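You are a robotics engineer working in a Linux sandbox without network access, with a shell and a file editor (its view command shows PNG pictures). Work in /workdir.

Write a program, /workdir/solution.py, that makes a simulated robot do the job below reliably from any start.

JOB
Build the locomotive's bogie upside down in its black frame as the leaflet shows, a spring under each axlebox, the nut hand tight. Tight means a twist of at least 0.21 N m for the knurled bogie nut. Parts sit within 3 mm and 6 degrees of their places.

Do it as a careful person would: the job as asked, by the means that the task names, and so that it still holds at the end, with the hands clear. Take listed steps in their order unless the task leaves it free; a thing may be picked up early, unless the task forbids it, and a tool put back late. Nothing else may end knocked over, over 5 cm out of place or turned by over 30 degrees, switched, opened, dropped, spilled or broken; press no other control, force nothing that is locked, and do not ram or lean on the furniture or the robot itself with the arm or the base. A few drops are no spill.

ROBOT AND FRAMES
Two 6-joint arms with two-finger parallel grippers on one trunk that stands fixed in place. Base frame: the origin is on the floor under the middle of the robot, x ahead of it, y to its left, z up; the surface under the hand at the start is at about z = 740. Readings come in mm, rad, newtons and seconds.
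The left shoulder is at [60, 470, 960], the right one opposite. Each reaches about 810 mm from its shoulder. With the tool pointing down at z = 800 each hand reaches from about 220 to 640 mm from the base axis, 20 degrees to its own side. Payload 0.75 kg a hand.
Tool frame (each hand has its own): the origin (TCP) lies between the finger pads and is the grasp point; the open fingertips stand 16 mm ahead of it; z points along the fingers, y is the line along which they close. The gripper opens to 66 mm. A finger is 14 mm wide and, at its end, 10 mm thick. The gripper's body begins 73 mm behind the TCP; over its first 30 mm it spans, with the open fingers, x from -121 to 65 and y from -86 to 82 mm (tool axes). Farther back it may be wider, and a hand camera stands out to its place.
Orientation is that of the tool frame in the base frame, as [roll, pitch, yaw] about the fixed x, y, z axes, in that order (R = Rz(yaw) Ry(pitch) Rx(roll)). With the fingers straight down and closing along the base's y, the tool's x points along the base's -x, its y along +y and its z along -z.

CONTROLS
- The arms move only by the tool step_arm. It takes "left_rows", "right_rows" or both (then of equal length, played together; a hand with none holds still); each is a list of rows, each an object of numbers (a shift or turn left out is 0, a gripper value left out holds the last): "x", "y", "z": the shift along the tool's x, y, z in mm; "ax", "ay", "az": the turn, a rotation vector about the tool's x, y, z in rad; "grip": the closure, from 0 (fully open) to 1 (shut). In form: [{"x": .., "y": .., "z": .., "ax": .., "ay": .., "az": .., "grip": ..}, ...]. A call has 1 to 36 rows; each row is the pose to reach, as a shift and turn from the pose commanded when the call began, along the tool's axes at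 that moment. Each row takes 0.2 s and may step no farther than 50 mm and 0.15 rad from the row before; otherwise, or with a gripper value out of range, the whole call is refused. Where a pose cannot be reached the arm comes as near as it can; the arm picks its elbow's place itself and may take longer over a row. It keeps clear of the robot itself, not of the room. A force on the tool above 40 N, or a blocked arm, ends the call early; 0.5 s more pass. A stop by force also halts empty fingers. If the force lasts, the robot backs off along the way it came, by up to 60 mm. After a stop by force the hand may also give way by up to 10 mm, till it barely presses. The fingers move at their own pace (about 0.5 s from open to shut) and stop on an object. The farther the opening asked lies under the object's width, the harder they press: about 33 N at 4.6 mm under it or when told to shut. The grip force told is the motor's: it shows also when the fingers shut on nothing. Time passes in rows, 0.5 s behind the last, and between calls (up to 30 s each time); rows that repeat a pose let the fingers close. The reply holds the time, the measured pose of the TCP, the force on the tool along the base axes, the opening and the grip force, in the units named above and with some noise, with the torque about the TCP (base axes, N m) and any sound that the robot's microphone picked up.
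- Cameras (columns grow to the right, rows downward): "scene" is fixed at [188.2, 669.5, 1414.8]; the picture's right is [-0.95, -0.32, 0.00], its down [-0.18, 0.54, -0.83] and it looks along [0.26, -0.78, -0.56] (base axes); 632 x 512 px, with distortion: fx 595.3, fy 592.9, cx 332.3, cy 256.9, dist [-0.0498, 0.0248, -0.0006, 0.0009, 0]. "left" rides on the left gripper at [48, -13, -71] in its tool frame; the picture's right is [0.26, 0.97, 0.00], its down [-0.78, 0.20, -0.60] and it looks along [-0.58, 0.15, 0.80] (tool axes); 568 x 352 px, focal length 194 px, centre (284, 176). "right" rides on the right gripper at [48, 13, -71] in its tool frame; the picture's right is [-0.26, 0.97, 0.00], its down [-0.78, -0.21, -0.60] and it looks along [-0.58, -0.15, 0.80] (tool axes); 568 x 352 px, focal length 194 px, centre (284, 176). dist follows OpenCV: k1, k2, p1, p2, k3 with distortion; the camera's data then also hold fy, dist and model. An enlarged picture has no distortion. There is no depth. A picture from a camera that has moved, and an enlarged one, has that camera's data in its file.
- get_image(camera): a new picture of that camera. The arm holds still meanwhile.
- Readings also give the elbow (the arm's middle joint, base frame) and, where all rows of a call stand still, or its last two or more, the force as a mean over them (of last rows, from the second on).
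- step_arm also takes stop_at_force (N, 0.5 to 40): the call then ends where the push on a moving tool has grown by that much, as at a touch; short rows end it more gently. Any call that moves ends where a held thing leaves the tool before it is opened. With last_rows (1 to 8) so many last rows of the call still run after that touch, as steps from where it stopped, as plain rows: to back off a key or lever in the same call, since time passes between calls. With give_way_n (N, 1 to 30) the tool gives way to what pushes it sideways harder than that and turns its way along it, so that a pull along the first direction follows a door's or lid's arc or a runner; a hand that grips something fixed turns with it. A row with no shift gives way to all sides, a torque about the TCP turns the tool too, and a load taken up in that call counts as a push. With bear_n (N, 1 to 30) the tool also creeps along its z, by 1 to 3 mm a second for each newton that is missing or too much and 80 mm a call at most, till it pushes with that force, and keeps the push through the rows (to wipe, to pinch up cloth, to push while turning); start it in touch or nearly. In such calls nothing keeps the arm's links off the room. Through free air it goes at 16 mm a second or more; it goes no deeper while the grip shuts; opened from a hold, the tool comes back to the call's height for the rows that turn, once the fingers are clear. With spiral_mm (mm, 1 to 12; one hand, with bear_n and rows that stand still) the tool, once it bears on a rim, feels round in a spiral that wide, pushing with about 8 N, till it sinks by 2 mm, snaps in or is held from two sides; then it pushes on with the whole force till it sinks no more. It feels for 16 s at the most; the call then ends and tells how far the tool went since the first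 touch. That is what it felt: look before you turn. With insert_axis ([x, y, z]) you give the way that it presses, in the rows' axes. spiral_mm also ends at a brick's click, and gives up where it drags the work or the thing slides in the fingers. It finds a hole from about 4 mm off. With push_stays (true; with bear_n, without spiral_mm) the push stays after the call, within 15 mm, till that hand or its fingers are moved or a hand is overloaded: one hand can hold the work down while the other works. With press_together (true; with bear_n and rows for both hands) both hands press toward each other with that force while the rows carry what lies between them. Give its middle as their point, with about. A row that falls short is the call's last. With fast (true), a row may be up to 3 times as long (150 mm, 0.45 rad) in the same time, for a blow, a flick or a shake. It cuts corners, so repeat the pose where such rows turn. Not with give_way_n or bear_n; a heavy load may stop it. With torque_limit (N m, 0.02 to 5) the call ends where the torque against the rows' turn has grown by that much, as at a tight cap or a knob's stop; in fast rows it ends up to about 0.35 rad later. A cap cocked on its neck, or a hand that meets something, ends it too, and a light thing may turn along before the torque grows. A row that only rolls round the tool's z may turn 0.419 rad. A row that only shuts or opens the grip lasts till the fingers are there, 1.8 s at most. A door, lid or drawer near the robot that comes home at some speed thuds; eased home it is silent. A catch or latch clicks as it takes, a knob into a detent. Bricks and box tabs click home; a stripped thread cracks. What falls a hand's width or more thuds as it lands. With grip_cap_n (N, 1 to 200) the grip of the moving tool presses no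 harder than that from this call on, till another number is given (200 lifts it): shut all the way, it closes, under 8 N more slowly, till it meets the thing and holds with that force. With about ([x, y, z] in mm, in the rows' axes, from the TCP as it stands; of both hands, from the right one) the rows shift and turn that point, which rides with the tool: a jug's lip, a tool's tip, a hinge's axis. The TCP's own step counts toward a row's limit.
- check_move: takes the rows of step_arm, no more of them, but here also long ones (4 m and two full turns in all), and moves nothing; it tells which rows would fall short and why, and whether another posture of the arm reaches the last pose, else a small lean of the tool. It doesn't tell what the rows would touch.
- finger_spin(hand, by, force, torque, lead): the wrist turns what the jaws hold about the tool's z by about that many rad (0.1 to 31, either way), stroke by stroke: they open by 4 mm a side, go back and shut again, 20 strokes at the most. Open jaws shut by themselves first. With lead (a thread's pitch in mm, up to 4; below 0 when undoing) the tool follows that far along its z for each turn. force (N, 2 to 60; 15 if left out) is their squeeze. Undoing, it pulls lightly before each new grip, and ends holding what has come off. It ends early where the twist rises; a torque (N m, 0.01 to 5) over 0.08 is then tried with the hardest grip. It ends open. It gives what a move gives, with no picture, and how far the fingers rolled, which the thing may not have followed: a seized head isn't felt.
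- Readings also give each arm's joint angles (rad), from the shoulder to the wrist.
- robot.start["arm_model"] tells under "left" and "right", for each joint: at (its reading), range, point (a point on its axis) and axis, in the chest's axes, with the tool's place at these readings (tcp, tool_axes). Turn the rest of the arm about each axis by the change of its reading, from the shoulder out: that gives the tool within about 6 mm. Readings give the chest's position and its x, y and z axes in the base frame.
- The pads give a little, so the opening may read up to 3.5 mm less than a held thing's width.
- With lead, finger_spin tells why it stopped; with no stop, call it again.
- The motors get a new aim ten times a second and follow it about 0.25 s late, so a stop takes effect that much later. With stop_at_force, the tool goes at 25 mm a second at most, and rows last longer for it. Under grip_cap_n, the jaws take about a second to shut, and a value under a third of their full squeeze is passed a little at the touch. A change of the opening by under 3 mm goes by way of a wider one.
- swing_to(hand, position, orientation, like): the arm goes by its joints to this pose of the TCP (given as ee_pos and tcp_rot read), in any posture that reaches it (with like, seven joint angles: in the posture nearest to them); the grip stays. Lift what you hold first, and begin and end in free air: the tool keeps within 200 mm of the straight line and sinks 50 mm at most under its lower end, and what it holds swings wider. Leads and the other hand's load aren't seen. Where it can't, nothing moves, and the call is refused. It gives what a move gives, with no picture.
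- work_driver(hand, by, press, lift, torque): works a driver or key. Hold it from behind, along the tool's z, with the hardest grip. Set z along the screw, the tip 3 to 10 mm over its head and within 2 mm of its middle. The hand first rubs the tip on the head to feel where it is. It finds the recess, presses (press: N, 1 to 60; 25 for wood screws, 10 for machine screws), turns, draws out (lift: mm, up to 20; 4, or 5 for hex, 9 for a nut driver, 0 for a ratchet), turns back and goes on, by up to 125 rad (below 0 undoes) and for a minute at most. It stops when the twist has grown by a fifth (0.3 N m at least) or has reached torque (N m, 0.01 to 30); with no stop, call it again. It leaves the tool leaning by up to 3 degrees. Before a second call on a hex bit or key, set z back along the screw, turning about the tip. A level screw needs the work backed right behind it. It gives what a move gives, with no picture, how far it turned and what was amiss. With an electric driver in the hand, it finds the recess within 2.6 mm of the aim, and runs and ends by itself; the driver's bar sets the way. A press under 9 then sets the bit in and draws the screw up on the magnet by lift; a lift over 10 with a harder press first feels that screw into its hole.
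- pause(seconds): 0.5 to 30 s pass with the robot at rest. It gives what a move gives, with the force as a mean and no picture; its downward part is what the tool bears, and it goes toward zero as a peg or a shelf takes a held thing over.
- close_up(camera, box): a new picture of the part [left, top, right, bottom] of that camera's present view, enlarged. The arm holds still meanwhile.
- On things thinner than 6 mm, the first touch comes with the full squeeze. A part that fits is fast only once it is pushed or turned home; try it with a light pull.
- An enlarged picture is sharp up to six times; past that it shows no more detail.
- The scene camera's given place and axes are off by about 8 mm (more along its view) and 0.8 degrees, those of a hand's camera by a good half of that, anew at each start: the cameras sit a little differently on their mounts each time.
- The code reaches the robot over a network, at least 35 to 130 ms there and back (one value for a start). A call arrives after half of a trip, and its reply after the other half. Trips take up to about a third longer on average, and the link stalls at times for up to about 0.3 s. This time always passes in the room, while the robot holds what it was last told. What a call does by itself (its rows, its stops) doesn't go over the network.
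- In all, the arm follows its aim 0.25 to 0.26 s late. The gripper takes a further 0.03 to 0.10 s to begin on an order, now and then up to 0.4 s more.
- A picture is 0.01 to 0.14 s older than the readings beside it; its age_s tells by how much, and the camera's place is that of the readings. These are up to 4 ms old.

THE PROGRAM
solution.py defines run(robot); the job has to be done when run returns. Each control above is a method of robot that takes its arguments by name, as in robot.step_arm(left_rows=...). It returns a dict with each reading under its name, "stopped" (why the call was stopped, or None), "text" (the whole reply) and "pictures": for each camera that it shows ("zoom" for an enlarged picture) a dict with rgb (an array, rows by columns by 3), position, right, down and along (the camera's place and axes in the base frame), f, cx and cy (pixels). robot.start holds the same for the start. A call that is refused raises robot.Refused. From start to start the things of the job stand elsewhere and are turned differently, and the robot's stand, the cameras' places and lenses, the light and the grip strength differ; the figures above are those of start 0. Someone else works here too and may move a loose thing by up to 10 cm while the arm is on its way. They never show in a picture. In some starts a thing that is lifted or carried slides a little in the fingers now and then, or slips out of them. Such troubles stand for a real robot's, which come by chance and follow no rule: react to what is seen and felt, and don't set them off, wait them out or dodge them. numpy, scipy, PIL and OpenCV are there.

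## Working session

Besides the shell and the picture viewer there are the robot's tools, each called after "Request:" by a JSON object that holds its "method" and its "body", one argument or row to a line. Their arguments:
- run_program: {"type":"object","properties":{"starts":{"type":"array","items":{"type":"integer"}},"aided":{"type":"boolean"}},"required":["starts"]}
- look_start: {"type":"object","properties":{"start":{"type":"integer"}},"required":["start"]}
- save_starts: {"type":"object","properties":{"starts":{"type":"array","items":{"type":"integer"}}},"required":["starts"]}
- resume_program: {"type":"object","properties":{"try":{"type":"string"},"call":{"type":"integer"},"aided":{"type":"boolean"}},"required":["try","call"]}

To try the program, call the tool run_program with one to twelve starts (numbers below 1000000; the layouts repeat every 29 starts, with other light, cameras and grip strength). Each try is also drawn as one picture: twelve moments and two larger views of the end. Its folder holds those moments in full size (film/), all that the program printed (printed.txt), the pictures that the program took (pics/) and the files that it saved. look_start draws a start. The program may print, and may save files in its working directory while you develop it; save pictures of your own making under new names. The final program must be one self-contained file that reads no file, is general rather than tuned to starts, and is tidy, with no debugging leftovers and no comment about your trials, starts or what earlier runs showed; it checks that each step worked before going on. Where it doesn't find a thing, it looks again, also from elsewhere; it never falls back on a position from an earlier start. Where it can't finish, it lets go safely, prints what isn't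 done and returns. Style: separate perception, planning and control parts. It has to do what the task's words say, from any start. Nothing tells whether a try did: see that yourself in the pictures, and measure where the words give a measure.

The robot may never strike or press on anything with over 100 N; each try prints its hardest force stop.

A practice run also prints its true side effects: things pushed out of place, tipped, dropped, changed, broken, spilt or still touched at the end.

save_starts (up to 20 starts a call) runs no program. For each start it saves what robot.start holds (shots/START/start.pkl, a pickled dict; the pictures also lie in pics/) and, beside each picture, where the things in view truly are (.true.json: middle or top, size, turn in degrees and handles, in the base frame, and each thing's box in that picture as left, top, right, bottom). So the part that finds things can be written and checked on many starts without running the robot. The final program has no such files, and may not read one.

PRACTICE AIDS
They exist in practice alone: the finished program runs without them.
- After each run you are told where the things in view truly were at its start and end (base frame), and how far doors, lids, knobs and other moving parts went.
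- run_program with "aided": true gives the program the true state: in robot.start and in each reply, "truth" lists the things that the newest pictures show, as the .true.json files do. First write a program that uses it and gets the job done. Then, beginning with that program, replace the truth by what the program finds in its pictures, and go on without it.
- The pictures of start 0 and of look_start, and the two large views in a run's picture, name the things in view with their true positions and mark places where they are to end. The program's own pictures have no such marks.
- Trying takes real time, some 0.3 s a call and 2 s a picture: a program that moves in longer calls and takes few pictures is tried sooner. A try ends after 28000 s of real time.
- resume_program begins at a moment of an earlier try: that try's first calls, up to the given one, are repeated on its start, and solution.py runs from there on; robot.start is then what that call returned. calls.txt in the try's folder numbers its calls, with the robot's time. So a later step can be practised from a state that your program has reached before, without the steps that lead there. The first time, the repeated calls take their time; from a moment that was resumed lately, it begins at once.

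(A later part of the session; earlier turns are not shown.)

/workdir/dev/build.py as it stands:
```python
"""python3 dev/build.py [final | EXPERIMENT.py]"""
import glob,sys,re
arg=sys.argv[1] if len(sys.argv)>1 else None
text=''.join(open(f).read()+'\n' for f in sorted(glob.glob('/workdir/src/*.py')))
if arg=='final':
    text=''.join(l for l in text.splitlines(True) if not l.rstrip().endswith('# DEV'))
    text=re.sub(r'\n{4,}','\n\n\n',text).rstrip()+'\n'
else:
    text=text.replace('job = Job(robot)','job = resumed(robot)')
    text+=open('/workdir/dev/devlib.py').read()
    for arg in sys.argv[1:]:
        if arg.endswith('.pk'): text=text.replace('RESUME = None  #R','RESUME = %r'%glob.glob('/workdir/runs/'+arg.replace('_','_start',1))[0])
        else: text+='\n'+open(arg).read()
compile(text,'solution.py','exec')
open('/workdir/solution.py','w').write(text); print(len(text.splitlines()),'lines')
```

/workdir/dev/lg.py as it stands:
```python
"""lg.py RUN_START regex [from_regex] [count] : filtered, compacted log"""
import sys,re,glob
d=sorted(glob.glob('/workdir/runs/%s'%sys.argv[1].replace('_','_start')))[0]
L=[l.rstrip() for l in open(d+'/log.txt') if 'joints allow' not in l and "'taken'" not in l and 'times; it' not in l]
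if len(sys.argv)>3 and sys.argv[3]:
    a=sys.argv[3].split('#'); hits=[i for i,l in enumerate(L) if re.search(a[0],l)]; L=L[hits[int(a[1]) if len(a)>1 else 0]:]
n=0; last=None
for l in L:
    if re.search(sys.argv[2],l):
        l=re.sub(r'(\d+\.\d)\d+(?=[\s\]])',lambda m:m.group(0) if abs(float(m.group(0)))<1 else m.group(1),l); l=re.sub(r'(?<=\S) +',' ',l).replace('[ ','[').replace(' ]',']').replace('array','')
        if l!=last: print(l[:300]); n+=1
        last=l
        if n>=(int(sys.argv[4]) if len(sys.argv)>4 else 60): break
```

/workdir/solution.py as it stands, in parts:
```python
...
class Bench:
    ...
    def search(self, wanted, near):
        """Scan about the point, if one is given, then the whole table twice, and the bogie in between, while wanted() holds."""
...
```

Request:
{"method": "run_program", "body": {
  "starts": [107,108,109,110,111,112,113,114,115,116,117,118]
}}

```text
start 107: the program ran to its end; ended at 1367 s after 848 calls; force stops 1, the hardest at 40 N; side effects: none; picture: runs/069_start107/film.png
truly, at the start (base frame, mm): bogie frame middle [461.0, -400.0, 779.0], turned -163.0 degrees; bogie spring middle [340.0, 260.0, 747.0], turned -146.0 degrees; bronze axlebox middle [641.0, 182.0, 749.0], turned -112.0 degrees; bogie spring middle [439.0, 103.0, 757.0], turned 15.0 degrees; bronze axlebox middle [325.0, -143.0, 751.0], turned -178.0 degrees; bogie spring middle [397.0, -159.0, 747.0], turned 51.0 degrees; bronze axlebox middle [565.0, -169.0, 751.0], turned 163.0 degrees; bogie spring middle [414.0, 161.0, 757.0], turned -108.0 degrees; bronze axlebox middle [503.0, -124.0, 761.0], turned -87.0 degrees; wheel set middle [534.0, 245.0, 782.0], turned 175.0 degrees; wheel set middle [545.0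, 64.0, 791.0], turned -90.0 degrees; keep plate middle [525.0, -50.0, 764.0], turned 0.0 degrees; thick washer middle [387.0, -45.0, 760.0], turned -90.0 degrees; knurled bogie nut middle [416.0, -115.0, 759.0], turned -177.0 degrees; bogie parts board middle [487.0, 45.0, 766.0], turned -90.0 degrees; green t-shirt middle [507.0, -609.0, 773.0]
truly, at the end (base frame, mm): bogie frame middle [460.0, -401.0, 779.0], turned -163.0 degrees; bogie spring middle [411.0, -447.0, 761.0], turned 94.0 degrees; bronze axlebox middle [411.0, -447.0, 779.0], turned -163.0 degrees; bogie spring middle [525.0, -411.0, 761.0], turned -89.0 degrees; bronze axlebox middle [508.0, -355.0, 779.0], turned -163.0 degrees; bogie spring middle [508.0, -355.0, 761.0], turned -7.0 degrees; bronze axlebox middle [393.0, -390.0, 779.0], turned -163.0 degrees; bogie spring middle [393.0, -390.0, 761.0], turned 163.0 degrees; wheel set middle [402.0, -419.0, 784.0], turned 18.0 degrees; wheel set middle [517.0, -383.0, 784.0], turned -163.0 degrees; keep plate middle [460.0, -400.0, 796.0], turned 17.0 degrees; thick washer middle [460.0, -401.0, 802.0], turned -117.0 degrees; knurled bogie nut middle [460.0, -401.0, 813.0], turned 137.0 degrees; valve bonnet middle [513.0, 465.0, 768.0], turned -90.0 degrees; pivot pin middle [510.0, 530.0, 761.0], turned -90.0 degrees; copper washer middle [513.0, 400.0, 759.0], turned -90.0 degrees
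The bogie is built and its nut is tight.

start 108: the program ran to its end; ended at 1279 s after 824 calls; force stops 0; side effects: none; picture: runs/069_start108/film.png
truly, at the start (base frame, mm): bogie frame middle [411.0, -365.0, 779.0], turned -141.0 degrees; bogie spring middle [355.0, -153.0, 746.0], turned 179.0 degrees; bronze axlebox middle [339.0, 254.0, 751.0], turned 0.0 degrees; bogie spring middle [393.0, -189.0, 747.0], turned 161.0 degrees; bronze axlebox middle [279.0, 191.0, 749.0], turned 138.0 degrees; bronze axlebox middle [353.0, -243.0, 751.0], turned 51.0 degrees; bogie spring middle [352.0, -182.0, 747.0], turned -78.0 degrees; bronze axlebox middle [375.0, 77.0, 761.0], turned 65.0 degrees; wheel set middle [552.0, 201.0, 783.0], turned 100.0 degrees; wheel set middle [495.0, 64.0, 791.0], turned -90.0 degrees; keep plate middle [475.0, -50.0, 764.0], turned 0.0 degrees; thick washer middle [337.0, -45.0, 760.0], turned -90.0 degrees; knurled bogie nut middle [271.0, -126.0, 749.0], turned -67.0 degrees; bogie parts board middle [437.0, 45.0, 766.0], turned -90.0 degrees; green t-shirt middle [457.0, -609.0, 773.0]; bogie leaflet middle [726.0, -162.0, 873.0], turned -102.0 degrees
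truly, at the end (base frame, mm): bogie frame middle [410.0, -365.0, 779.0], turned -141.0 degrees; bronze axlebox middle [381.0, -426.0, 779.0], turned -142.0 degrees; bronze axlebox middle [344.0, -379.0, 779.0], turned 39.0 degrees; bronze axlebox middle [438.0, -304.0, 779.0], turned 39.0 degrees; bogie spring middle [438.0, -304.0, 761.0], turned -99.0 degrees; bronze axlebox middle [475.0, -351.0, 779.0], turned 38.0 degrees; wheel set middle [362.0, -402.0, 784.0], turned 38.0 degrees; wheel set middle [456.0, -327.0, 784.0], turned 39.0 degrees; keep plate middle [409.0, -365.0, 796.0], turned -141.0 degrees; thick washer middle [410.0, -364.0, 802.0], turned -112.0 degrees; knurled bogie nut middle [410.0, -365.0, 813.0], turned -84.0 degrees; valve bonnet middle [463.0, 465.0, 768.0], turned -90.0 degrees; pivot pin middle [460.0, 530.0, 761.0], turned -90.0 degrees; copper washer middle [463.0, 400.0, 759.0], turned -90.0 degrees; green t-shirt middle [457.0, -609.0, 773.0]; whistle disc middle [459.0, 343.0, 758.0], turned -90.0 degrees
The bogie is built and its nut is tight.

start 109: the program ran to its end; ended at 1437 s after 860 calls; force stops 0; side effects: none; picture: runs/069_start109/film.png
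truly, at the start (base frame, mm): bogie frame middle [540.0, -313.0, 779.0], turned 9.0 degrees; bogie spring middle [413.0, 38.0, 757.0], turned -47.0 degrees; bronze axlebox middle [445.0, -180.0, 761.0], turned 158.0 degrees; bogie spring middle [428.0, -13.0, 757.0], turned 91.0 degrees; bronze axlebox middle [377.0, 111.0, 749.0], turned 124.0 degrees; bogie spring middle [382.0, -59.0, 747.0], turned -168.0 degrees; bronze axlebox middle [528.0, 35.0, 761.0], turned 115.0 degrees; bogie spring middle [443.0, 109.0, 757.0], turned 31.0 degrees; bronze axlebox middle [380.0, -9.0, 751.0], turned -32.0 degrees; wheel set middle [608.0, 145.0, 784.0], turned -170.0 degrees; wheel set middle [623.0, -4.0, 789.0], turned 88.0 degrees; keep plate middle [575.0, -100.0, 764.0], turned 0.0 degrees; thick washer middle [437.0, -95.0, 760.0], turned -90.0 degrees; knurled bogie nut middle [556.0, -415.0, 749.0], turned -6.0 degrees; bogie parts board middle [537.0, -5.0, 766.0], turned -90.0 degrees; whistle disc middle [559.0, 293.0, 758.0], turned -90.0 degrees
truly, at the end (base frame, mm): bogie frame middle [539.0, -314.0, 779.0], turned 10.0 degrees; bogie spring middle [475.0, -295.0, 761.0], turned -112.0 degrees; bronze axlebox middle [593.0, -275.0, 779.0], turned -170.0 degrees; bronze axlebox middle [475.0, -295.0, 779.0], turned 10.0 degrees; bronze axlebox middle [485.0, -354.0, 779.0], turned 9.0 degrees; bronze axlebox middle [603.0, -333.0, 779.0], turned 9.0 degrees; wheel set middle [480.0, -323.0, 784.0], turned 9.0 degrees; wheel set middle [598.0, -304.0, 784.0], turned 9.0 degrees; keep plate middle [539.0, -314.0, 796.0], turned 9.0 degrees; thick washer middle [539.0, -314.0, 802.0], turned -122.0 degrees; knurled bogie nut middle [539.0, -314.0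, 813.0], turned 0.0 degrees; pivot pin middle [560.0, 480.0, 761.0], turned -90.0 degrees; valve bonnet middle [563.0, 415.0, 768.0], turned -90.0 degrees; copper washer middle [563.0, 350.0, 759.0], turned -90.0 degrees; green t-shirt middle [557.0, -659.0, 773.0]; whistle parts board middle [599.0, 465.0, 753.0], turned -90.0 degrees
The bogie is built and its nut is tight.

start 110: the program ran to its end; ended at 1569 s after 929 calls; force stops 0; side effects: none; picture: runs/069_start110/film.png
truly, at the start (base frame, mm): bogie frame middle [529.0, -271.0, 779.0], turned -24.0 degrees; bogie spring middle [344.0, 31.0, 746.0], turned -90.0 degrees; bronze axlebox middle [411.0, 177.0, 761.0], turned 85.0 degrees; bogie spring middle [644.0, 117.0, 747.0], turned -56.0 degrees; bronze axlebox middle [588.0, -170.0, 751.0], turned 18.0 degrees; bogie spring middle [443.0, 189.0, 757.0], turned 134.0 degrees; bronze axlebox middle [374.0, 246.0, 749.0], turned -178.0 degrees; bogie spring middle [367.0, -235.0, 747.0], turned 170.0 degrees; bronze axlebox middle [383.0, -179.0, 751.0], turned -179.0 degrees; wheel set middle [582.0, 208.0, 787.0], turned -49.0 degrees; wheel set middle [545.0, 65.0, 791.0], turned -90.0 degrees; keep plate middle [525.0, -50.0, 764.0], turned 0.0 degrees; thick washer middle [387.0, -45.0, 760.0], turned -90.0 degrees; knurled bogie nut middle [326.0, 139.0, 749.0], turned 15.0 degrees; bogie parts board middle [487.0, 45.0, 766.0], turned -90.0 degrees; whistle disc middle [509.0, 343.0, 758.0], turned -90.0 degrees
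truly, at the end (base frame, mm): bogie frame middle [529.0, -271.0, 779.0], turned -24.0 degrees; bronze axlebox middle [572.0, -323.0, 779.0], turned -24.0 degrees; bronze axlebox middle [486.0, -219.0, 779.0], turned -24.0 degrees; bogie spring middle [572.0, -323.0, 761.0], turned 35.0 degrees; bronze axlebox middle [596.0, -268.0, 779.0], turned -24.0 degrees; bronze axlebox middle [462.0, -275.0, 779.0], turned 156.0 degrees; wheel set middle [475.0, -247.0, 784.0], turned -24.0 degrees; wheel set middle [584.0, -296.0, 784.0], turned -24.0 degrees; keep plate middle [529.0, -271.0, 796.0], turned -24.0 degrees; thick washer middle [530.0, -271.0, 802.0], turned -114.0 degrees; knurled bogie nut middle [529.0, -271.0, 813.0], turned -73.0 degrees; valve bonnet middle [513.0, 465.0, 768.0], turned -90.0 degrees; pivot pin middle [510.0, 530.0, 761.0], turned -90.0 degrees; copper washer middle [513.0, 400.0, 759.0], turned -90.0 degrees; green t-shirt middle [507.0, -609.0, 773.0]; whistle disc middle [509.0, 343.0, 758.0], turned -90.0 degrees
The bogie is built and its nut is tight.

start 111: the program ran to its end; ended at 1352 s after 824 calls; force stops 1, the hardest at 40 N; side effects: none; picture: runs/069_start111/film.png
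truly, at the start (base frame, mm): bogie frame middle [457.0, -347.0, 779.0], turned 84.0 degrees; bogie spring middle [377.0, 172.0, 757.0], turned 12.0 degrees; bronze axlebox middle [475.0, 211.0, 751.0], turned 172.0 degrees; bogie spring middle [321.0, 87.0, 747.0], turned 175.0 degrees; bronze axlebox middle [395.0, -204.0, 749.0], turned 108.0 degrees; bogie spring middle [342.0, -179.0, 747.0], turned -13.0 degrees; bronze axlebox middle [327.0, -47.0, 749.0], turned -33.0 degrees; bogie spring middle [428.0, 137.0, 757.0], turned 7.0 degrees; bronze axlebox middle [516.0, -164.0, 761.0], turned 18.0 degrees; wheel set middle [588.0, 159.0, 784.0], turned 92.0 degrees; wheel set middle [545.0, 14.0, 791.0], turned -90.0 degrees; keep plate middle [525.0, -100.0, 764.0], turned 0.0 degrees; thick washer middle [387.0, -95.0, 760.0], turned -90.0 degrees; knurled bogie nut middle [332.0, 32.0, 749.0], turned 36.0 degrees; bogie parts board middle [487.0, -5.0, 766.0], turned -90.0 degrees; whistle disc middle [509.0, 293.0, 758.0], turned -90.0 degrees
truly, at the end (base frame, mm): bogie frame middle [457.0, -348.0, 779.0], turned 84.0 degrees; bogie spring middle [481.0, -410.0, 761.0], turned -110.0 degrees; bronze axlebox middle [480.0, -410.0, 779.0], turned 84.0 degrees; bogie spring middle [492.0, -291.0, 761.0], turned -146.0 degrees; bronze axlebox middle [492.0, -292.0, 779.0], turned 84.0 degrees; bogie spring middle [421.0, -405.0, 761.0], turned 30.0 degrees; bronze axlebox middle [421.0, -404.0, 779.0], turned 84.0 degrees; wheel set middle [451.0, -408.0, 784.0], turned 84.0 degrees; wheel set middle [462.0, -289.0, 784.0], turned -96.0 degrees; keep plate middle [457.0, -348.0, 796.0], turned -96.0 degrees; thick washer middle [457.0, -348.0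, 802.0], turned -96.0 degrees; knurled bogie nut middle [457.0, -348.0, 813.0], turned 43.0 degrees; pivot pin middle [510.0, 480.0, 761.0], turned -90.0 degrees; valve bonnet middle [513.0, 415.0, 768.0], turned -90.0 degrees; copper washer middle [513.0, 350.0, 759.0], turned -90.0 degrees; whistle parts board middle [549.0, 465.0, 753.0], turned -90.0 degrees
The bogie is built and its nut is tight.

start 112: the program ran to its end; ended at 1290 s after 809 calls; force stops 0; side effects: none; picture: runs/069_start112/film.png
truly, at the start (base frame, mm): bogie frame middle [386.0, -385.0, 779.0], turned -51.0 degrees; bogie spring middle [405.0, -194.0, 746.0], turned 180.0 degrees; bronze axlebox middle [281.0, 208.0, 751.0], turned 105.0 degrees; bogie spring middle [328.0, 201.0, 747.0], turned 10.0 degrees; bronze axlebox middle [599.0, 159.0, 749.0], turned 120.0 degrees; bogie spring middle [511.0, -193.0, 746.0], turned 1.0 degrees; bronze axlebox middle [285.0, -126.0, 751.0], turned -171.0 degrees; bogie spring middle [332.0, -140.0, 757.0], turned 39.0 degrees; bronze axlebox middle [463.0, -200.0, 756.0], turned -94.0 degrees; wheel set middle [472.0, 205.0, 779.0], turned 88.0 degrees; wheel set middle [495.0, 15.0, 791.0], turned -90.0 degrees; keep plate middle [475.0, -100.0, 764.0], turned 0.0 degrees; thick washer middle [337.0, -95.0, 760.0], turned -90.0 degrees; knurled bogie nut middle [345.0, 61.0, 759.0], turned 178.0 degrees; bogie parts board middle [437.0, -5.0, 766.0], turned -90.0 degrees; whistle disc middle [459.0, 293.0, 758.0], turned -90.0 degrees
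truly, at the end (base frame, mm): bogie frame middle [386.0, -386.0, 779.0], turned -52.0 degrees; bogie spring middle [372.0, -320.0, 761.0], turned -82.0 degrees; bronze axlebox middle [399.0, -451.0, 779.0], turned 128.0 degrees; bogie spring middle [447.0, -414.0, 761.0], turned -86.0 degrees; bronze axlebox middle [447.0, -414.0, 779.0], turned 128.0 degrees; bronze axlebox middle [325.0, -357.0, 779.0], turned 128.0 degrees; bronze axlebox middle [372.0, -320.0, 779.0], turned 128.0 degrees; wheel set middle [423.0, -433.0, 784.0], turned 128.0 degrees; wheel set middle [349.0, -338.0, 784.0], turned 128.0 degrees; keep plate middle [385.0, -386.0, 796.0], turned -52.0 degrees; thick washer middle [386.0, -386.0, 802.0], turned -158.0 degrees; knurled bogie nut middle [386.0, -386.0, 813.0], turned 87.0 degrees; pivot pin middle [460.0, 480.0, 761.0], turned -90.0 degrees; valve bonnet middle [463.0, 415.0, 768.0], turned -90.0 degrees; copper washer middle [463.0, 350.0, 759.0], turned -90.0 degrees; whistle parts board middle [499.0, 465.0, 753.0], turned -90.0 degrees
The bogie is built and its nut is tight.

start 113: the program ran to its end; ended at 1347 s after 796 calls; force stops 1, the hardest at 40 N; side effects: none; picture: runs/069_start113/film.png
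truly, at the start (base frame, mm): bogie frame middle [450.0, -330.0, 779.0], turned -16.0 degrees; bogie spring middle [346.0, 235.0, 747.0], turned 8.0 degrees; bronze axlebox middle [283.0, -32.0, 751.0], turned -96.0 degrees; bogie spring middle [280.0, 180.0, 747.0], turned 139.0 degrees; bronze axlebox middle [335.0, -163.0, 751.0], turned 53.0 degrees; bogie spring middle [292.0, 138.0, 747.0], turned -143.0 degrees; bronze axlebox middle [277.0, 105.0, 749.0], turned -107.0 degrees; bogie spring middle [323.0, -119.0, 757.0], turned -126.0 degrees; bronze axlebox middle [322.0, 194.0, 761.0], turned -11.0 degrees; wheel set middle [521.0, 283.0, 779.0], turned 91.0 degrees; wheel set middle [495.0, 64.0, 791.0], turned -90.0 degrees; keep plate middle [475.0, -50.0, 764.0], turned 0.0 degrees; thick washer middle [337.0, -45.0, 760.0], turned -90.0 degrees; knurled bogie nut middle [486.0, -150.0, 749.0], turned -131.0 degrees; bogie parts board middle [437.0, 45.0, 766.0], turned -90.0 degrees; whistle disc middle [459.0, 343.0, 758.0], turned -90.0 degrees
truly, at the end (base frame, mm): bogie frame middle [447.0, -330.0, 779.0], turned -16.0 degrees; bogie spring middle [496.0, -375.0, 761.0], turned -35.0 degrees; bronze axlebox middle [496.0, -375.0, 779.0], turned 164.0 degrees; bronze axlebox middle [381.0, -343.0, 779.0], turned -16.0 degrees; bronze axlebox middle [397.0, -285.0, 779.0], turned -16.0 degrees; bronze axlebox middle [513.0, -318.0, 779.0], turned -16.0 degrees; wheel set middle [504.0, -347.0, 784.0], turned 164.0 degrees; wheel set middle [389.0, -314.0, 784.0], turned -16.0 degrees; keep plate middle [447.0, -330.0, 796.0], turned -16.0 degrees; thick washer middle [447.0, -330.0, 802.0], turned -122.0 degrees; knurled bogie nut middle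 [447.0, -330.0, 813.0], turned 145.0 degrees; valve bonnet middle [463.0, 465.0, 768.0], turned -90.0 degrees; pivot pin middle [460.0, 530.0, 761.0], turned -90.0 degrees; copper washer middle [463.0, 400.0, 759.0], turned -90.0 degrees; green t-shirt middle [457.0, -609.0, 773.0]; whistle disc middle [459.0, 343.0, 758.0], turned -90.0 degrees
The bogie is built and its nut is tight.

start 114: the program ran to its end; ended at 1322 s after 827 calls; force stops 0; side effects: none; picture: runs/069_start114/film.png
truly, at the start (base frame, mm): bogie frame middle [482.0, -374.0, 779.0], turned 111.0 degrees; bogie spring middle [379.0, 65.0, 747.0], turned -13.0 degrees; bronze axlebox middle [543.0, 178.0, 751.0], turned 146.0 degrees; bogie spring middle [405.0, 106.0, 757.0], turned 67.0 degrees; bronze axlebox middle [653.0, 147.0, 751.0], turned -139.0 degrees; bogie spring middle [410.0, -246.0, 747.0], turned 28.0 degrees; bronze axlebox middle [462.0, 63.0, 761.0], turned 139.0 degrees; bogie spring middle [438.0, -182.0, 757.0], turned 102.0 degrees; bronze axlebox middle [379.0, -30.0, 749.0], turned -65.0 degrees; wheel set middle [595.0, 70.0, 791.0], turned -90.0 degrees; wheel set middle [595.0, -35.0, 791.0], turned -90.0 degrees; keep plate middle [575.0, -150.0, 764.0], turned 0.0 degrees; thick washer middle [437.0, -145.0, 760.0], turned -90.0 degrees; knurled bogie nut middle [389.0, -138.0, 750.0], turned -6.0 degrees; bogie parts board middle [537.0, -55.0, 766.0], turned -90.0 degrees
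truly, at the end (base frame, mm): bogie frame middle [480.0, -375.0, 779.0], turned 111.0 degrees; bogie spring middle [475.0, -442.0, 761.0], turned -127.0 degrees; bogie spring middle [531.0, -420.0, 761.0], turned -106.0 degrees; bronze axlebox middle [530.0, -420.0, 779.0], turned 111.0 degrees; bronze axlebox middle [487.0, -309.0, 779.0], turned 111.0 degrees; bronze axlebox middle [431.0, -330.0, 779.0], turned 111.0 degrees; wheel set middle [458.0, -320.0, 784.0], turned 111.0 degrees; wheel set middle [501.0, -431.0, 784.0], turned -69.0 degrees; keep plate middle [480.0, -375.0, 796.0], turned 111.0 degrees; thick washer middle [481.0, -375.0, 802.0], turned -114.0 degrees; knurled bogie nut middle [480.0, -375.0, 813.0], turned -3.0 degrees; pivot pin middle [560.0, 430.0, 761.0], turned -90.0 degrees; valve bonnet middle [563.0, 365.0, 768.0], turned -90.0 degrees; whistle parts board middle [599.0, 415.0, 753.0], turned -90.0 degrees; spacer sleeve middle [633.0, 380.0, 771.0], turned -90.0 degrees; acorn nut middle [639.0, 437.0, 763.0], turned -90.0 degrees
The bogie is built and its nut is tight.

start 115: the program ran to its end; ended at 1314 s after 766 calls; force stops 0; side effects: none; picture: runs/069_start115/film.png
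truly, at the start (base frame, mm): bogie frame middle [415.0, -285.0, 779.0], turned -154.0 degrees; bogie spring middle [328.0, -87.0, 747.0], turned 118.0 degrees; bronze axlebox middle [475.0, 158.0, 761.0], turned 26.0 degrees; bogie spring middle [335.0, 207.0, 747.0], turned 80.0 degrees; bronze axlebox middle [496.0, -120.0, 761.0], turned -138.0 degrees; bogie spring middle [635.0, 153.0, 747.0], turned -13.0 degrees; bronze axlebox middle [466.0, 245.0, 751.0], turned 89.0 degrees; bogie spring middle [317.0, 249.0, 747.0], turned -141.0 degrees; bronze axlebox middle [366.0, -114.0, 761.0], turned -90.0 degrees; wheel set middle [572.0, 277.0, 779.0], turned 81.0 degrees; wheel set middle [545.0, 64.0, 791.0], turned -90.0 degrees; keep plate middle [525.0, -50.0, 764.0], turned 0.0 degrees; thick washer middle [387.0, -45.0, 760.0], turned -90.0 degrees; knurled bogie nut middle [319.0, -44.0, 749.0], turned 89.0 degrees; bogie parts board middle [487.0, 45.0, 766.0], turned -90.0 degrees; whistle disc middle [509.0, 343.0, 758.0], turned -90.0 degrees
truly, at the end (base frame, mm): bogie frame middle [414.0, -286.0, 779.0], turned -154.0 degrees; bronze axlebox middle [346.0, -284.0, 779.0], turned -154.0 degrees; bogie spring middle [481.0, -287.0, 761.0], turned -47.0 degrees; bronze axlebox middle [373.0, -339.0, 779.0], turned -154.0 degrees; bogie spring middle [346.0, -284.0, 761.0], turned 168.0 degrees; bronze axlebox middle [455.0, -233.0, 779.0], turned -154.0 degrees; wheel set middle [360.0, -311.0, 784.0], turned 26.0 degrees; wheel set middle [468.0, -260.0, 784.0], turned -154.0 degrees; keep plate middle [414.0, -286.0, 796.0], turned -154.0 degrees; thick washer middle [413.0, -285.0, 802.0], turned -126.0 degrees; knurled bogie nut middle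 [414.0, -286.0, 813.0], turned 63.0 degrees; valve bonnet middle [513.0, 465.0, 768.0], turned -90.0 degrees; pivot pin middle [510.0, 530.0, 761.0], turned -90.0 degrees; green t-shirt middle [507.0, -609.0, 773.0]; copper washer middle [513.0, 400.0, 759.0], turned -90.0 degrees; whistle disc middle [509.0, 343.0, 758.0], turned -90.0 degrees
The bogie is built and its nut is tight.

start 116: the program ran to its end; ended at 1366 s after 827 calls; force stops 0; side effects: none; picture: runs/069_start116/film.png
truly, at the start (base frame, mm): bogie frame middle [499.0, -334.0, 779.0], turned -14.0 degrees; bogie spring middle [357.0, 21.0, 757.0], turned 173.0 degrees; bronze axlebox middle [377.0, 73.0, 761.0], turned -30.0 degrees; bogie spring middle [283.0, 34.0, 746.0], turned -90.0 degrees; bronze axlebox middle [509.0, -159.0, 751.0], turned 3.0 degrees; bogie spring middle [385.0, 112.0, 757.0], turned -91.0 degrees; bronze axlebox middle [587.0, 23.0, 751.0], turned -115.0 degrees; bogie spring middle [283.0, 67.0, 746.0], turned -90.0 degrees; bronze axlebox middle [413.0, 204.0, 761.0], turned 25.0 degrees; wheel set middle [515.0, 220.0, 783.0], turned 138.0 degrees; wheel set middle [495.0, 64.0, 791.0], turned -90.0 degrees; keep plate middle [475.0, -50.0, 764.0], turned 0.0 degrees; thick washer middle [337.0, -45.0, 760.0], turned -90.0 degrees; knurled bogie nut middle [322.0, -259.0, 749.0], turned 37.0 degrees; bogie parts board middle [437.0, 44.0, 766.0], turned -90.0 degrees; whistle disc middle [459.0, 343.0, 758.0], turned -90.0 degrees
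truly, at the end (base frame, mm): bogie frame middle [498.0, -335.0, 779.0], turned -13.0 degrees; bronze axlebox middle [447.0, -293.0, 779.0], turned 167.0 degrees; bronze axlebox middle [433.0, -351.0, 779.0], turned -13.0 degrees; bogie spring middle [564.0, -319.0, 761.0], turned 1.0 degrees; bronze axlebox middle [550.0, -377.0, 779.0], turned 167.0 degrees; wheel set middle [556.0, -348.0, 784.0], turned 167.0 degrees; wheel set middle [440.0, -322.0, 784.0], turned 167.0 degrees; keep plate middle [498.0, -335.0, 796.0], turned -13.0 degrees; thick washer middle [498.0, -335.0, 802.0], turned -119.0 degrees; knurled bogie nut middle [498.0, -335.0, 813.0], turned 3.0 degrees; valve bonnet middle [463.0, 465.0, 768.0], turned -90.0 degrees; pivot pin middle [460.0, 530.0, 761.0], turned -90.0 degrees; copper washer middle [463.0, 400.0, 759.0], turned -90.0 degrees; green t-shirt middle [457.0, -609.0, 773.0]; whistle bell middle [533.0, 415.0, 773.0], turned -90.0 degrees; spacer sleeve middle [533.0, 480.0, 771.0], turned -90.0 degrees
The bogie is built and its nut is tight.

start 117: the program ran to its end; ended at 1504 s after 894 calls; force stops 0; side effects: none; picture: runs/069_start117/film.png
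truly, at the start (base frame, mm): bogie frame middle [538.0, -312.0, 779.0], turned -115.0 degrees; bronze axlebox middle [397.0, 54.0, 761.0], turned -69.0 degrees; bogie spring middle [346.0, 20.0, 747.0], turned -72.0 degrees; bronze axlebox middle [450.0, 248.0, 749.0], turned -171.0 degrees; bogie spring middle [525.0, -142.0, 747.0], turned 34.0 degrees; bronze axlebox middle [333.0, 136.0, 751.0], turned 109.0 degrees; bogie spring middle [579.0, -166.0, 747.0], turned -35.0 degrees; bronze axlebox middle [395.0, 99.0, 761.0], turned -168.0 degrees; wheel set middle [545.0, 169.0, 791.0], turned -90.0 degrees; wheel set middle [545.0, 64.0, 791.0], turned -90.0 degrees; keep plate middle [525.0, -50.0, 764.0], turned 0.0 degrees; thick washer middle [387.0, -45.0, 760.0], turned -90.0 degrees; knurled bogie nut middle [347.0, -176.0, 749.0], turned 84.0 degrees; bogie parts board middle [487.0, 45.0, 766.0], turned -90.0 degrees; whistle disc middle [509.0, 343.0, 758.0], turned -90.0 degrees; whistle bowl middle [577.0, 345.0, 799.0], turned -90.0 degrees
truly, at the end (base frame, mm): bogie frame middle [538.0, -312.0, 779.0], turned -115.0 degrees; bronze axlebox middle [536.0, -245.0, 779.0], turned -115.0 degrees; bogie spring middle [536.0, -245.0, 761.0], turned -7.0 degrees; bronze axlebox middle [540.0, -379.0, 779.0], turned 65.0 degrees; bronze axlebox middle [485.0, -354.0, 779.0], turned 65.0 degrees; bronze axlebox middle [590.0, -270.0, 779.0], turned -115.0 degrees; wheel set middle [512.0, -366.0, 784.0], turned 65.0 degrees; wheel set middle [562.0, -257.0, 784.0], turned -115.0 degrees; keep plate middle [538.0, -312.0, 796.0], turned -114.0 degrees; thick washer middle [538.0, -312.0, 802.0], turned -113.0 degrees; knurled bogie nut middle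 [538.0, -312.0, 813.0], turned 41.0 degrees; valve bonnet middle [513.0, 465.0, 768.0], turned -90.0 degrees; pivot pin middle [510.0, 530.0, 761.0], turned -90.0 degrees; copper washer middle [513.0, 400.0, 759.0], turned -90.0 degrees; green t-shirt middle [507.0, -609.0, 773.0]; whistle disc middle [509.0, 343.0, 758.0], turned -90.0 degrees
The bogie is built and its nut is tight.

start 118: the program ran to its end; ended at 1479 s after 901 calls; force stops 0; side effects: none; picture: runs/069_start118/film.png
truly, at the start (base frame, mm): bogie frame middle [512.0, -227.0, 779.0], turned 10.0 degrees; bogie spring middle [343.0, -9.0, 747.0], turned -158.0 degrees; bronze axlebox middle [400.0, 175.0, 761.0], turned 74.0 degrees; bogie spring middle [341.0, 114.0, 747.0], turned 149.0 degrees; bronze axlebox middle [642.0, 153.0, 751.0], turned 94.0 degrees; bogie spring middle [345.0, 199.0, 746.0], turned 90.0 degrees; bronze axlebox middle [427.0, 104.0, 761.0], turned -15.0 degrees; bogie spring middle [323.0, -105.0, 747.0], turned 114.0 degrees; bronze axlebox middle [317.0, 238.0, 751.0], turned -118.0 degrees; wheel set middle [545.0, 169.0, 791.0], turned -90.0 degrees; wheel set middle [545.0, 64.0, 791.0], turned -90.0 degrees; keep plate middle [525.0, -50.0, 764.0], turned 0.0 degrees; thick washer middle [387.0, -45.0, 760.0], turned -90.0 degrees; knurled bogie nut middle [479.0, -128.0, 759.0], turned 7.0 degrees; bogie parts board middle [487.0, 45.0, 766.0], turned -90.0 degrees; whistle disc middle [509.0, 343.0, 758.0], turned -90.0 degrees
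truly, at the end (base frame, mm): bogie frame middle [510.0, -228.0, 779.0], turned 9.0 degrees; bronze axlebox middle [574.0, -248.0, 779.0], turned -171.0 degrees; bogie spring middle [446.0, -208.0, 761.0], turned 68.0 degrees; bronze axlebox middle [455.0, -267.0, 779.0], turned 9.0 degrees; bogie spring middle [456.0, -267.0, 761.0], turned 48.0 degrees; bronze axlebox middle [565.0, -188.0, 779.0], turned 9.0 degrees; bronze axlebox middle [446.0, -207.0, 779.0], turned 9.0 degrees; wheel set middle [569.0, -219.0, 784.0], turned 9.0 degrees; wheel set middle [451.0, -236.0, 784.0], turned -171.0 degrees; keep plate middle [510.0, -228.0, 796.0], turned -170.0 degrees; thick washer middle [510.0, -228.0, 802.0], turned -126.0 degrees; knurled bogie nut middle [510.0, -228.0, 813.0], turned -75.0 degrees; valve bonnet middle [513.0, 465.0, 768.0], turned -90.0 degrees; pivot pin middle [510.0, 530.0, 761.0], turned -90.0 degrees; copper washer middle [513.0, 400.0, 759.0], turned -90.0 degrees; green t-shirt middle [507.0, -609.0, 773.0]
The bogie is built and its nut is tight.
```

```bash
cd /workdir; for n in $(seq 107 118); do echo "== $n"; python3 dev/lg.py 069_$n 'TROUBLE|passed its limit|LOST|UNSEATED|DEAD|LEAVE' | cut -c1-150 | head -10; done; for n in 107 111 113; do k=$(grep -n "passed its limit" runs/069_start$n/log.txt | head -1 | cut -d: -f1); head -$k runs/069_start$n/log.txt | grep PLAN | tail -1 | cut -c1-120; sed -n "$((k-3)),$((k+3))p" runs/069_start$n/log.txt | cut -c1-140; done
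```

```text
== 107
  !! 511 step_arm stopped in row 16 (right hand): the force on the tool passed its limit at 4 {}
== 108
== 109
LOST wheel set [579.5 144.6 785.2]
== 110
== 111
  !! 488 step_arm stopped in row 11 (right hand): the force on the tool passed its limit at 4 {}
== 112
== 113
  !! 492 step_arm stopped in row 5 (right hand): the force on the tool passed its limit at 40 {}
== 114
== 115
== 116
== 117
== 118
PLAN wheel set right seat  [543.81  60.35 790.82] [ 511.86 -388.96  785.71] cost 5.04 lean [49.54 22.23] 13.0 27.0 33.0 
    heave [1.37 0.05 1.9 ] [2.1, 2.4, -10.6]
      rows 510 right 30  [562.85  75.35 945.47] 12.3
  hoist [562.85  75.35 945.47] [0.77 1.02 0.53 0.4  0.69 0.7 ] 2.29 [-21.9, -19.2, -5.8]
  !! 511 step_arm stopped in row 16 (right hand): the force on the tool passed its limit at 4 {}
      rows 511 right 32 STOP [538.08 -45.72 851.25] 12.3
      rows 512 right 3  [537.97 -45.91 850.85] 12.3
  hoist [537.97 -45.91 850.85] [ 0.77  1.05  0.54 -0.08  1.27  0.71] 1.6 [-2.1, -1.8, -1.8]
PLAN wheel set right seat  [546.99  19.09 790.46] [ 467.1  -284.5   790.69] cost 3.53 lean [46.97 15.3 ] 13.0 27.0 33.0 
    heave [-1.75  1.49  0.57] [1.3, 1.8, -13.3]
      rows 487 right 12  [565.54  28.7  873.41] 12.3
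  hoist [565.54  28.7  873.41] [0.66 1.02 0.75 0.63 0.76 0.45] 1.93 [1.4, 1.8, -12.4]
  !! 488 step_arm stopped in row 11 (right hand): the force on the tool passed its limit at 4 {}
      rows 488 right 31 STOP [565.7  -72.08 853.86] 12.3
      rows 489 right 3  [562.75 -67.85 853.36] 12.3
  hoist [562.75 -67.85 853.36] [0.48 1.02 0.76 0.7  1.18 0.23] 1.37 [-0.6, -0.3, -1.1]
PLAN wheel set right seat  [506.9   63.63 790.81] [ 400.91 -314.52  789.4 ] cost 3.61 lean [46.83 14.85] 13.0 27.0 33.0 
    heave [ 0.09 -0.16  1.11] [0.4, 0.5, -12.9]
      rows 491 right 13  [523.64  75.64 865.3 ] 12.3
  hoist [523.64  75.64 865.3 ] [0.78 1.02 0.75 0.53 0.72 0.52] 1.96 [6.3, 6.4, -12.6]
  !! 492 step_arm stopped in row 5 (right hand): the force on the tool passed its limit at 40 {}
      rows 492 right 34 STOP [532.05  49.98 856.78] 12.3
      rows 493 right 8  [532.37  52.87 869.14] 12.3
  hoist [532.37  52.87 869.14] [0.74 1.03 0.69 0.51 0.87 0.48] 1.9 [-13.7, -12.0, -6.5]
```

```bash
cd /workdir; cat > /tmp/ends.py <<'E'
import numpy as np
# start: frame x,y,yaw ; wheel sets ; keep ; washer
D={91:((405,-325,-48),[(444,-369),(364,-280)],(405,-324),(405,-325)),
97:((522,-347,-12),[(581,-359),(464,-335)],(522,-348),(522,-347)),
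98:((499,-284,-64),[(524,-337),(472,-230)],(499,-284),(499,-284)),
99:((424,-240,25),[(369,-266),(478,-215)],(423,-240),(423,-240)),
101:((417,-206,8),[(358,-216),(476,-198)],(417,-207),(418,-207)),
102:((520,-229,178),[(460,-228),(579,-232)],(520,-229),(520,-229)),
103:((492,-303,41),[(445,-341),(536,-263)],(492,-302),(491,-303)),
104:((356,-395,66),[(379,-340),(332,-450)],(356,-395),(356,-394)),
105:((533,-332,93),[(535,-392),(531,-273)],(534,-332),(533,-333)),
106:((395,-199,-179),[(335,-201),(455,-199)],(395,-199),(395,-199)),
107:((460,-401,-163),[(402,-419),(517,-383)],(460,-400),(460,-401)),
108:((410,-365,-141),[(362,-402),(456,-327)],(409,-365),(410,-364)),
109:((539,-314,10),[(480,-323),(598,-304)],(539,-314),(539,-314)),
110:((529,-271,-24),[(475,-247),(584,-296)],(529,-271),(530,-271)),
111:((457,-348,84),[(451,-408),(462,-289)],(457,-348),(457,-348)),
112:((386,-386,-52),[(423,-433),(349,-338)],(385,-386),(386,-386)),
113:((447,-330,-16),[(504,-347),(389,-314)],(447,-330),(447,-330)),
114:((480,-375,111),[(458,-320),(501,-431)],(480,-375),(481,-375)),
115:((414,-286,-154),[(360,-311),(468,-260)],(414,-286),(413,-285)),
116:((498,-335,-13),[(556,-348),(440,-322)],(498,-335),(498,-335)),
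117:((538,-312,-115),[(512,-366),(562,-257)],(538,-312),(538,-312)),
118:((510,-228,9),[(569,-219),(451,-236)],(510,-228),(510,-228))}
for k,(f,ws,kp,wa) in D.items():
    a=np.radians(f[2]);R=np.array([[np.cos(a),-np.sin(a)],[np.sin(a),np.cos(a)]])
    print(k,[np.round(np.abs((np.array(w)-f[:2])@R)-(60,0),1).tolist() for w in ws], round(np.hypot(*(np.array(kp)-f[:2])),1), round(np.hypot(*(np.array(wa)-f[:2])),1))
E
python3 /tmp/ends.py
```

```text
91 [[-1.2, 0.5], [0.9, 0.4]] 1.0 0.0
97 [[0.2, 0.5], [-0.8, 0.3]] 1.0 0.0
98 [[-1.4, 0.8], [0.4, 0.6]] 0.0 0.0
99 [[0.8, 0.3], [-0.5, 0.2]] 1.0 1.0
101 [[-0.2, 1.7], [-0.5, 0.3]] 1.0 1.4
102 [[-0.0, 1.1], [-0.9, 0.9]] 0.0 0.0
103 [[0.4, 2.2], [-0.6, 1.3]] 1.0 1.0
104 [[-0.4, 1.4], [0.0, 0.4]] 0.0 1.0
105 [[0.0, 1.1], [-1.0, 1.1]] 1.0 1.0
106 [[0.0, 1.0], [-0.0, 1.0]] 0.0 0.0
107 [[0.7, 0.3], [-0.2, 0.5]] 1.0 0.0
108 [[0.6, 1.5], [-0.3, 0.6]] 1.0 1.0
109 [[-0.3, 1.4], [-0.2, 0.4]] 0.0 0.0
110 [[-0.9, 0.0], [0.4, 0.5]] 0.0 1.0
111 [[0.3, 0.3], [-0.8, 1.2]] 0.0 0.0
112 [[-0.2, 0.2], [0.6, 0.4]] 1.0 0.0
113 [[-0.5, 0.6], [0.2, 0.6]] 0.0 0.0
114 [[-0.8, 0.8], [-0.2, 0.5]] 0.0 1.0
115 [[-0.5, 1.2], [-0.1, 0.3]] 0.0 1.4
116 [[-0.6, 0.4], [-0.6, 0.4]] 0.0 0.0
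117 [[-0.1, 0.7], [-0.0, 1.5]] 0.0 0.0
118 [[-0.3, 0.3], [-0.5, 1.3]] 0.0 0.0
```

```bash
cd /workdir; python3 dev/build.py final; cp solution.py /tmp/final.py; python3 dev/build.py; head -32 /tmp/final.py; cat > /tmp/lint.py <<'E'
import ast,re,collections
src=open('/tmp/final.py').read(); t=ast.parse(src)
loads=collections.Counter()
for n in ast.walk(t):
    if isinstance(n,ast.Name) and isinstance(n.ctx,ast.Load): loads[n.id]+=1
    if isinstance(n,ast.Attribute) and isinstance(n.ctx,ast.Load): loads[n.attr]+=1
for n in ast.walk(t):
    if isinstance(n,(ast.FunctionDef,ast.ClassDef)) and not loads[n.name] and not n.name.startswith('__') and n.name!='run': print('unused def',n.name,n.lineno)
    if isinstance(n,ast.Attribute) and isinstance(n.ctx,ast.Store) and not loads[n.attr]: print('unused attr',n.attr,n.lineno)
    if isinstance(n,(ast.Import,ast.ImportFrom)):
        for a in n.names:
            if not loads[(a.asname or a.name).split('.')[0]]: print('unused import',a.name)
    if isinstance(n,ast.FunctionDef):
        l={m.id for m in ast.walk(n) if isinstance(m,ast.Name) and isinstance(m.ctx,ast.Load)}
        s={m.id for m in ast.walk(n) if isinstance(m,ast.Name) and isinstance(m.ctx,ast.Store)}|{m.name for m in ast.walk(n) if isinstance(m,ast.ExceptHandler) and m.name}|{a.arg for a in n.args.args if a.arg!='self'}
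        for v in s-l-{'_'}: print('unused local',n.name,v,n.lineno)
for n in t.body:
    for m in ([n] if isinstance(n,ast.Assign) else [x for x in getattr(n,'body',[]) if isinstance(x,ast.Assign)] if isinstance(n,ast.ClassDef) else []):
        for x in ast.walk(m):
            if isinstance(x,ast.Name) and isinstance(x.ctx,ast.Store) and not loads[x.id]: print('unused const',x.id,x.lineno)
print('longest',max(map(len,src.splitlines())), sum(len(l)>140 for l in src.splitlines()))
for i,l in enumerate(src.splitlines()):
    if re.search(r'\blog\(|open\(|pickle|truth|DEV|print\(|checkpoint|TODO|\bstart \d|trial|\bruns?\b',l): print(i+1,l[:150])
E
python3 /tmp/lint.py; grep -n "^# [A-Z]" /tmp/final.py; grep -nE "^\s*[^#\"]*\S  # " /tmp/final.py | cut -c1-170
```

```text
3425 lines
3593 lines
import contextlib
import copy
import functools
import itertools
import math

import cv2
import numpy as np
from scipy.ndimage import map_coordinates
from scipy.optimize import least_squares
from scipy.spatial import ConvexHull
from scipy.spatial.transform import Rotation

# ======================================================================================
# Geometry helpers (mm, rad; a pose is a 4 x 4 matrix)
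# ======================================================================================

EX, EY, EZ = np.eye(3)
rad = math.radians


def vec(*values):
    return np.array(values, float)


def norm(v):
    return float(np.linalg.norm(v))


def unit(v):
    v = np.asarray(v, float)
    return v / np.maximum(np.linalg.norm(v, axis=-1, keepdims=True), 1e-12)
unused def blend 88
unused def wrap 104
unused local fit_coil merit 1352
unused local calibrate misfits 2718
unused local build trouble 2966
unused local press_home above 3269
longest 149 5
444         self.tone = cv2.GaussianBlur(np.log(rgb.astype(np.float32) + 25), (0, 0), 0.9)
481         return -np.diff(np.log(cv2.GaussianBlur(self.rgb.astype(np.float32), (0, 0), 1.1) + 4), axis=2)
1046             for trial in (nudged(place, step), nudged(place, -step)):
1047                 value = measure(trial)
1049                     place, best = trial, value
3414                 print("While withdrawing:", trouble)
3417 def run(robot):
3421         print("The bogie is built and its nut is tight.")
3423         print(f"Not done: {trouble}. Still to be fitted:", ", ".join(seat.kind.name for seat in job.empty_seats()))
15:# Geometry helpers (mm, rad; a pose is a 4 x 4 matrix)
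241:# The things of the job and the hand, as shapes
431:# Perception: pictures, and fitting a shape's edges to them
668:# Perception: where the hands and their cameras truly are
770:# Perception: the table, and the parts on it
1131:# Perception: keeping track of the parts
1325:# Perception: a part that has fallen onto the bogie
1503:# Planning: the arm's kinematics
1608:# Planning: room for the hand
1829:# Planning: how to take a part, and where to put it
2397:# Control: one arm, its gripper and its camera
2663:# Control: getting to know the hands and the table
2938:# Control: the job
2946:WHEEL_DRIFT = 0.55  # how far the loaded hand gives way along its x while a wheel set goes in
```

```bash
cd /workdir; sed -n '84,108p;1348,1372p' /tmp/final.py; grep -n "blend\|wrap(" dev/*.py src/*.py | head; awk 'length>140{print FILENAME": "FNR": "$0}' src/*.py | grep -v DEV; grep -n "misfits = \|misfits,\|above = arm.ease(tool\|log(.*above" src/*.py
```

```text
    """The step that takes pose b to pose a."""
    return np.r_[a[:3, 3] - b[:3, 3], turn_of(a[:3, :3] @ b[:3, :3].T)]


def blend(a, b, share):
    return nudged(a, share * difference(b, a))


def angle_between(a, b):
    return math.acos(max(-1.0, min(1.0, float(unit(a) @ unit(b)))))


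def swing(a, b):
    """The shortest rotation that takes direction a to direction b."""
    axis = np.cross(a, b)
    if norm(axis) < 1e-9:
        axis = np.cross(a, EX if abs(unit(a)[0]) < 0.9 else EY)
    return turn(unit(axis) * angle_between(a, b))


def wrap(angle):
    return (angle + math.pi) % (2 * math.pi) - math.pi


def circle(radius, count):
        cv2.polylines(pattern, list(stretches[nearness[1:] > least]), False, shade, 1, cv2.LINE_8, 4)
    return cv2.GaussianBlur(pattern, (0, 0), 0.35 * view.scale_at(place[:3, 3]))


def fit_coil(views, spot, axes, reach, known=()):
    """The pose of a spring within reach (x, y, z) of the spot, and along one of the axes, whose wire the views show best.

    The known bodies are what else may glint.
    """
    points = spot + np.stack(np.meshgrid(*[np.arange(-r, r + 0.1, 0.6) for r in reach]), -1).reshape(-1, 1, 3)
    merits = np.zeros((len(axes), len(points)), np.float32)
    for view in views:
        view = view.cut(spot, max(reach) + 16, 0.3)
        half, shown = round(11 * view.scale_at(spot)), wires(view, spot) * ~silhouettes(view, known)
        shown = np.pad(shown, half) + 0.02 * (np.indices(np.add(shown.shape, 2 * half)).sum(0) % 2).astype(np.float32)
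        u, v = np.clip(view.project(points[:, 0]).round().astype(int), 0, np.subtract(view.size, 1).astype(int)).T
        for merit, axis in zip(merits, axes):
            patterns = (coil_pattern(view, pose(spot, swing(EZ, axis) @ rot_z(phase)), half) for phase in np.arange(6) * WHOLE / 6)
            merit += np.max([cv2.matchTemplate(shown, pattern, cv2.TM_CCOEFF_NORMED) for pattern in patterns], 0)[v, u] / len(views)
    axis, point = np.unravel_index(merits.argmax(), merits.shape)
    return Fit(pose(points[point, 0], swing(EZ, axes[axis])), 1.3 * float(merits.max()), 0)


def attitudes(kind):
    """The ways in which a part may have come to lie on other things."""
src/a_geom.py:88:def blend(a, b, share):
src/a_geom.py:104:def wrap(angle):
src/f_task.py: 162:             + [Seat(KEEP_PLATE, (0, 0, 56), 31, 26, 3.1), Seat(WASHER, (0, 0, 62), 18, 18, 10, 4.5), Seat(NUT, (0, 0, 73), 14, 14, 10.1, 7)])
src/f_task.py: 349:         feet, rest_of_it = (spots[:, None, None] + under[which] @ turns.transpose(0, 2, 1) for which in (under[:, 2] < 12, under[:, 2] >= 12))
src/f_task.py: 439:         standing = [part for part in stock.parts if part is not thing and not (ground.beyond_board(part.middle) < 0 if is_board else part.seat)]
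src/f_task.py: 447:                 return thing.kind.shape.distance(apply(inverse(thing.pose) @ part.pose, part.kind.shape.vertices) - shift @ thing.pose[:3, :3]).min()
src/i_job.py: 378:                 arm.go_straight(hub @ pose(rotation=turn(0.65 * uphill[2] * np.cross(EZ, uphill))) @ inverse(hub) @ arm.tool, GENTLE, trust=0)
src/h_eyes.py:89:            misfits = calibration.solve()
src/h_eyes.py:90:        log(misfits, calibration.values * np.r_[[57.3] * 6, 1, 1, 1, [57.3] * 3], calibration.things)  # DEV
src/i_job.py:121:        log("  grip", above, arm.gap, move.width, difference(arm.tool, move.pick) * np.r_[1, 1, 1, 57, 57, 57])  # DEV
src/i_job.py:364:            above = arm.ease(tool[:3, 3] - 2 * EZ, aside=1.5)
src/i_job.py:365:            log("  PRESSED", above, arm.reply["right_force"])  # DEV
```

```bash
cd /workdir; sed -n '240,300p' /tmp/final.py; sed -n '2660,2668p' /tmp/final.py
```

```text
# ======================================================================================
# The things of the job and the hand, as shapes
# ======================================================================================

TABLE = 740.0
BOARD_HALF, MAT_HALF, BOARD_HEIGHT = vec(135.0, 180.0), vec(130.0, 175.0), 10.0
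KEEP_PLATE_REST, WASHER_REST, WHEEL_SET_RESTS = vec(38, -95, 24), vec(-100, -90, 20), ((58, 20, 51), (58, 125, 51))
PLATE_TOP, SLOT_FLOOR, STUD_TOP, BOGIE_HALF = 52.0, 14.0, 78.0, vec(99, 53)
SLOTS = [(x, y) for x in (60.0, -60.0) for y in (30.0, -30.0)]
PEGS = [(-100.0, y) for y in (-35.0, 25.0, 85.0, 145.0)]
TIP, PAD_X, COIL_PITCH = 16.0, 3.8, 2.85


def board_shape():
    """The parts board; only the rim of its green mat counts as an edge."""
    shape = Shape(3.0)
    shape.box((*-BOARD_HALF, 0), (*BOARD_HALF, BOARD_HEIGHT), edges=False)
    shape.finish()
    mat = [(x * MAT_HALF[0], y * MAT_HALF[1], BOARD_HEIGHT) for x, y in ((1, 1), (-1, 1), (-1, -1), (1, -1))]
    for a, b in zip(mat, mat[1:] + mat[:1]):
        shape.line(a, b)
    return shape


def rim_shape():
    """The board's wooden border."""
    shape = Shape(50.0)
    for side in (vec(1, 1, 1), vec(-1, -1, 1)):
        shape.box(side * (MAT_HALF[0], -BOARD_HALF[1], 0), side * (*BOARD_HALF, BOARD_HEIGHT))
        shape.box(side * (-BOARD_HALF[0], MAT_HALF[1], 0), side * (*BOARD_HALF, BOARD_HEIGHT))
    return shape.finish()


def fixtures_shape():
    """The wooden stands, rails and pegs on the board."""
    shape = Shape(3.0)
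    for side in (1, -1):
        shape.box((18, -103 + 30 * side, 10), (78, -87 + 30 * side, 20))
        for y in (20, 125):
            shape.box((53 + 30 * side, y - 12, 10), (63 + 30 * side, y + 12, 46))
            for prong in (1, -1):
                shape.box((53 + 30 * side, y + 5.7 * prong, 46), (63 + 30 * side, y + 12 * prong, 53))
    for x, y in PEGS:
        shape.lathe([(3.6, 10), (3.6, 16)], pose((x, y, 0)))
    shape.lathe([(7, 10), (7, 18)], pose((*WASHER_REST[:2], 0)))
    shape.lathe([(3.5, 18), (3.5, 24)], pose((*WASHER_REST[:2], 0)))
    return shape.finish()


def frame_shape():
    shape, top, floor = Shape(1.5), PLATE_TOP - 0.3, SLOT_FLOOR - 0.3
    for side in (1, -1):
        inner, outer = 24.05 * side, 35.85 * side
        shape.box((-91.6, inner, 0.4), (91.6, outer, floor))
        shape.box((-48.4, inner, floor), (48.4, outer, top))
        shape.box((84.2 * side, -24.05, 0.4), (91.6 * side, 24.05, 16.7))
        shape.lathe([(2.6, top), (2.6, 57), (1.5, 59)], pose((0, 30 * side, 0)), rings=[2])
        for end in (1, -1):
            shape.box((71.6 * end, inner, floor), (91.6 * end, outer, top))
            shape.lathe([(3.7, floor), (3.7, 19), (2.3, 21)], pose((60 * end, 30 * side, 0)), rings=[2])
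    shape.box((-21.9, -24.05, 0.4), (21.9, 24.05, 21.4))


# ======================================================================================
# Control: getting to know the hands and the table
# ======================================================================================

def varied(arm, tools, count):
    """So many of the poses, as unlike in their joints as can be, in an order that is quick to visit."""
    joints = arm.chain.joints(np.array(tools)) * vec(2, 3, 2, 2, 2, 0.8)
```

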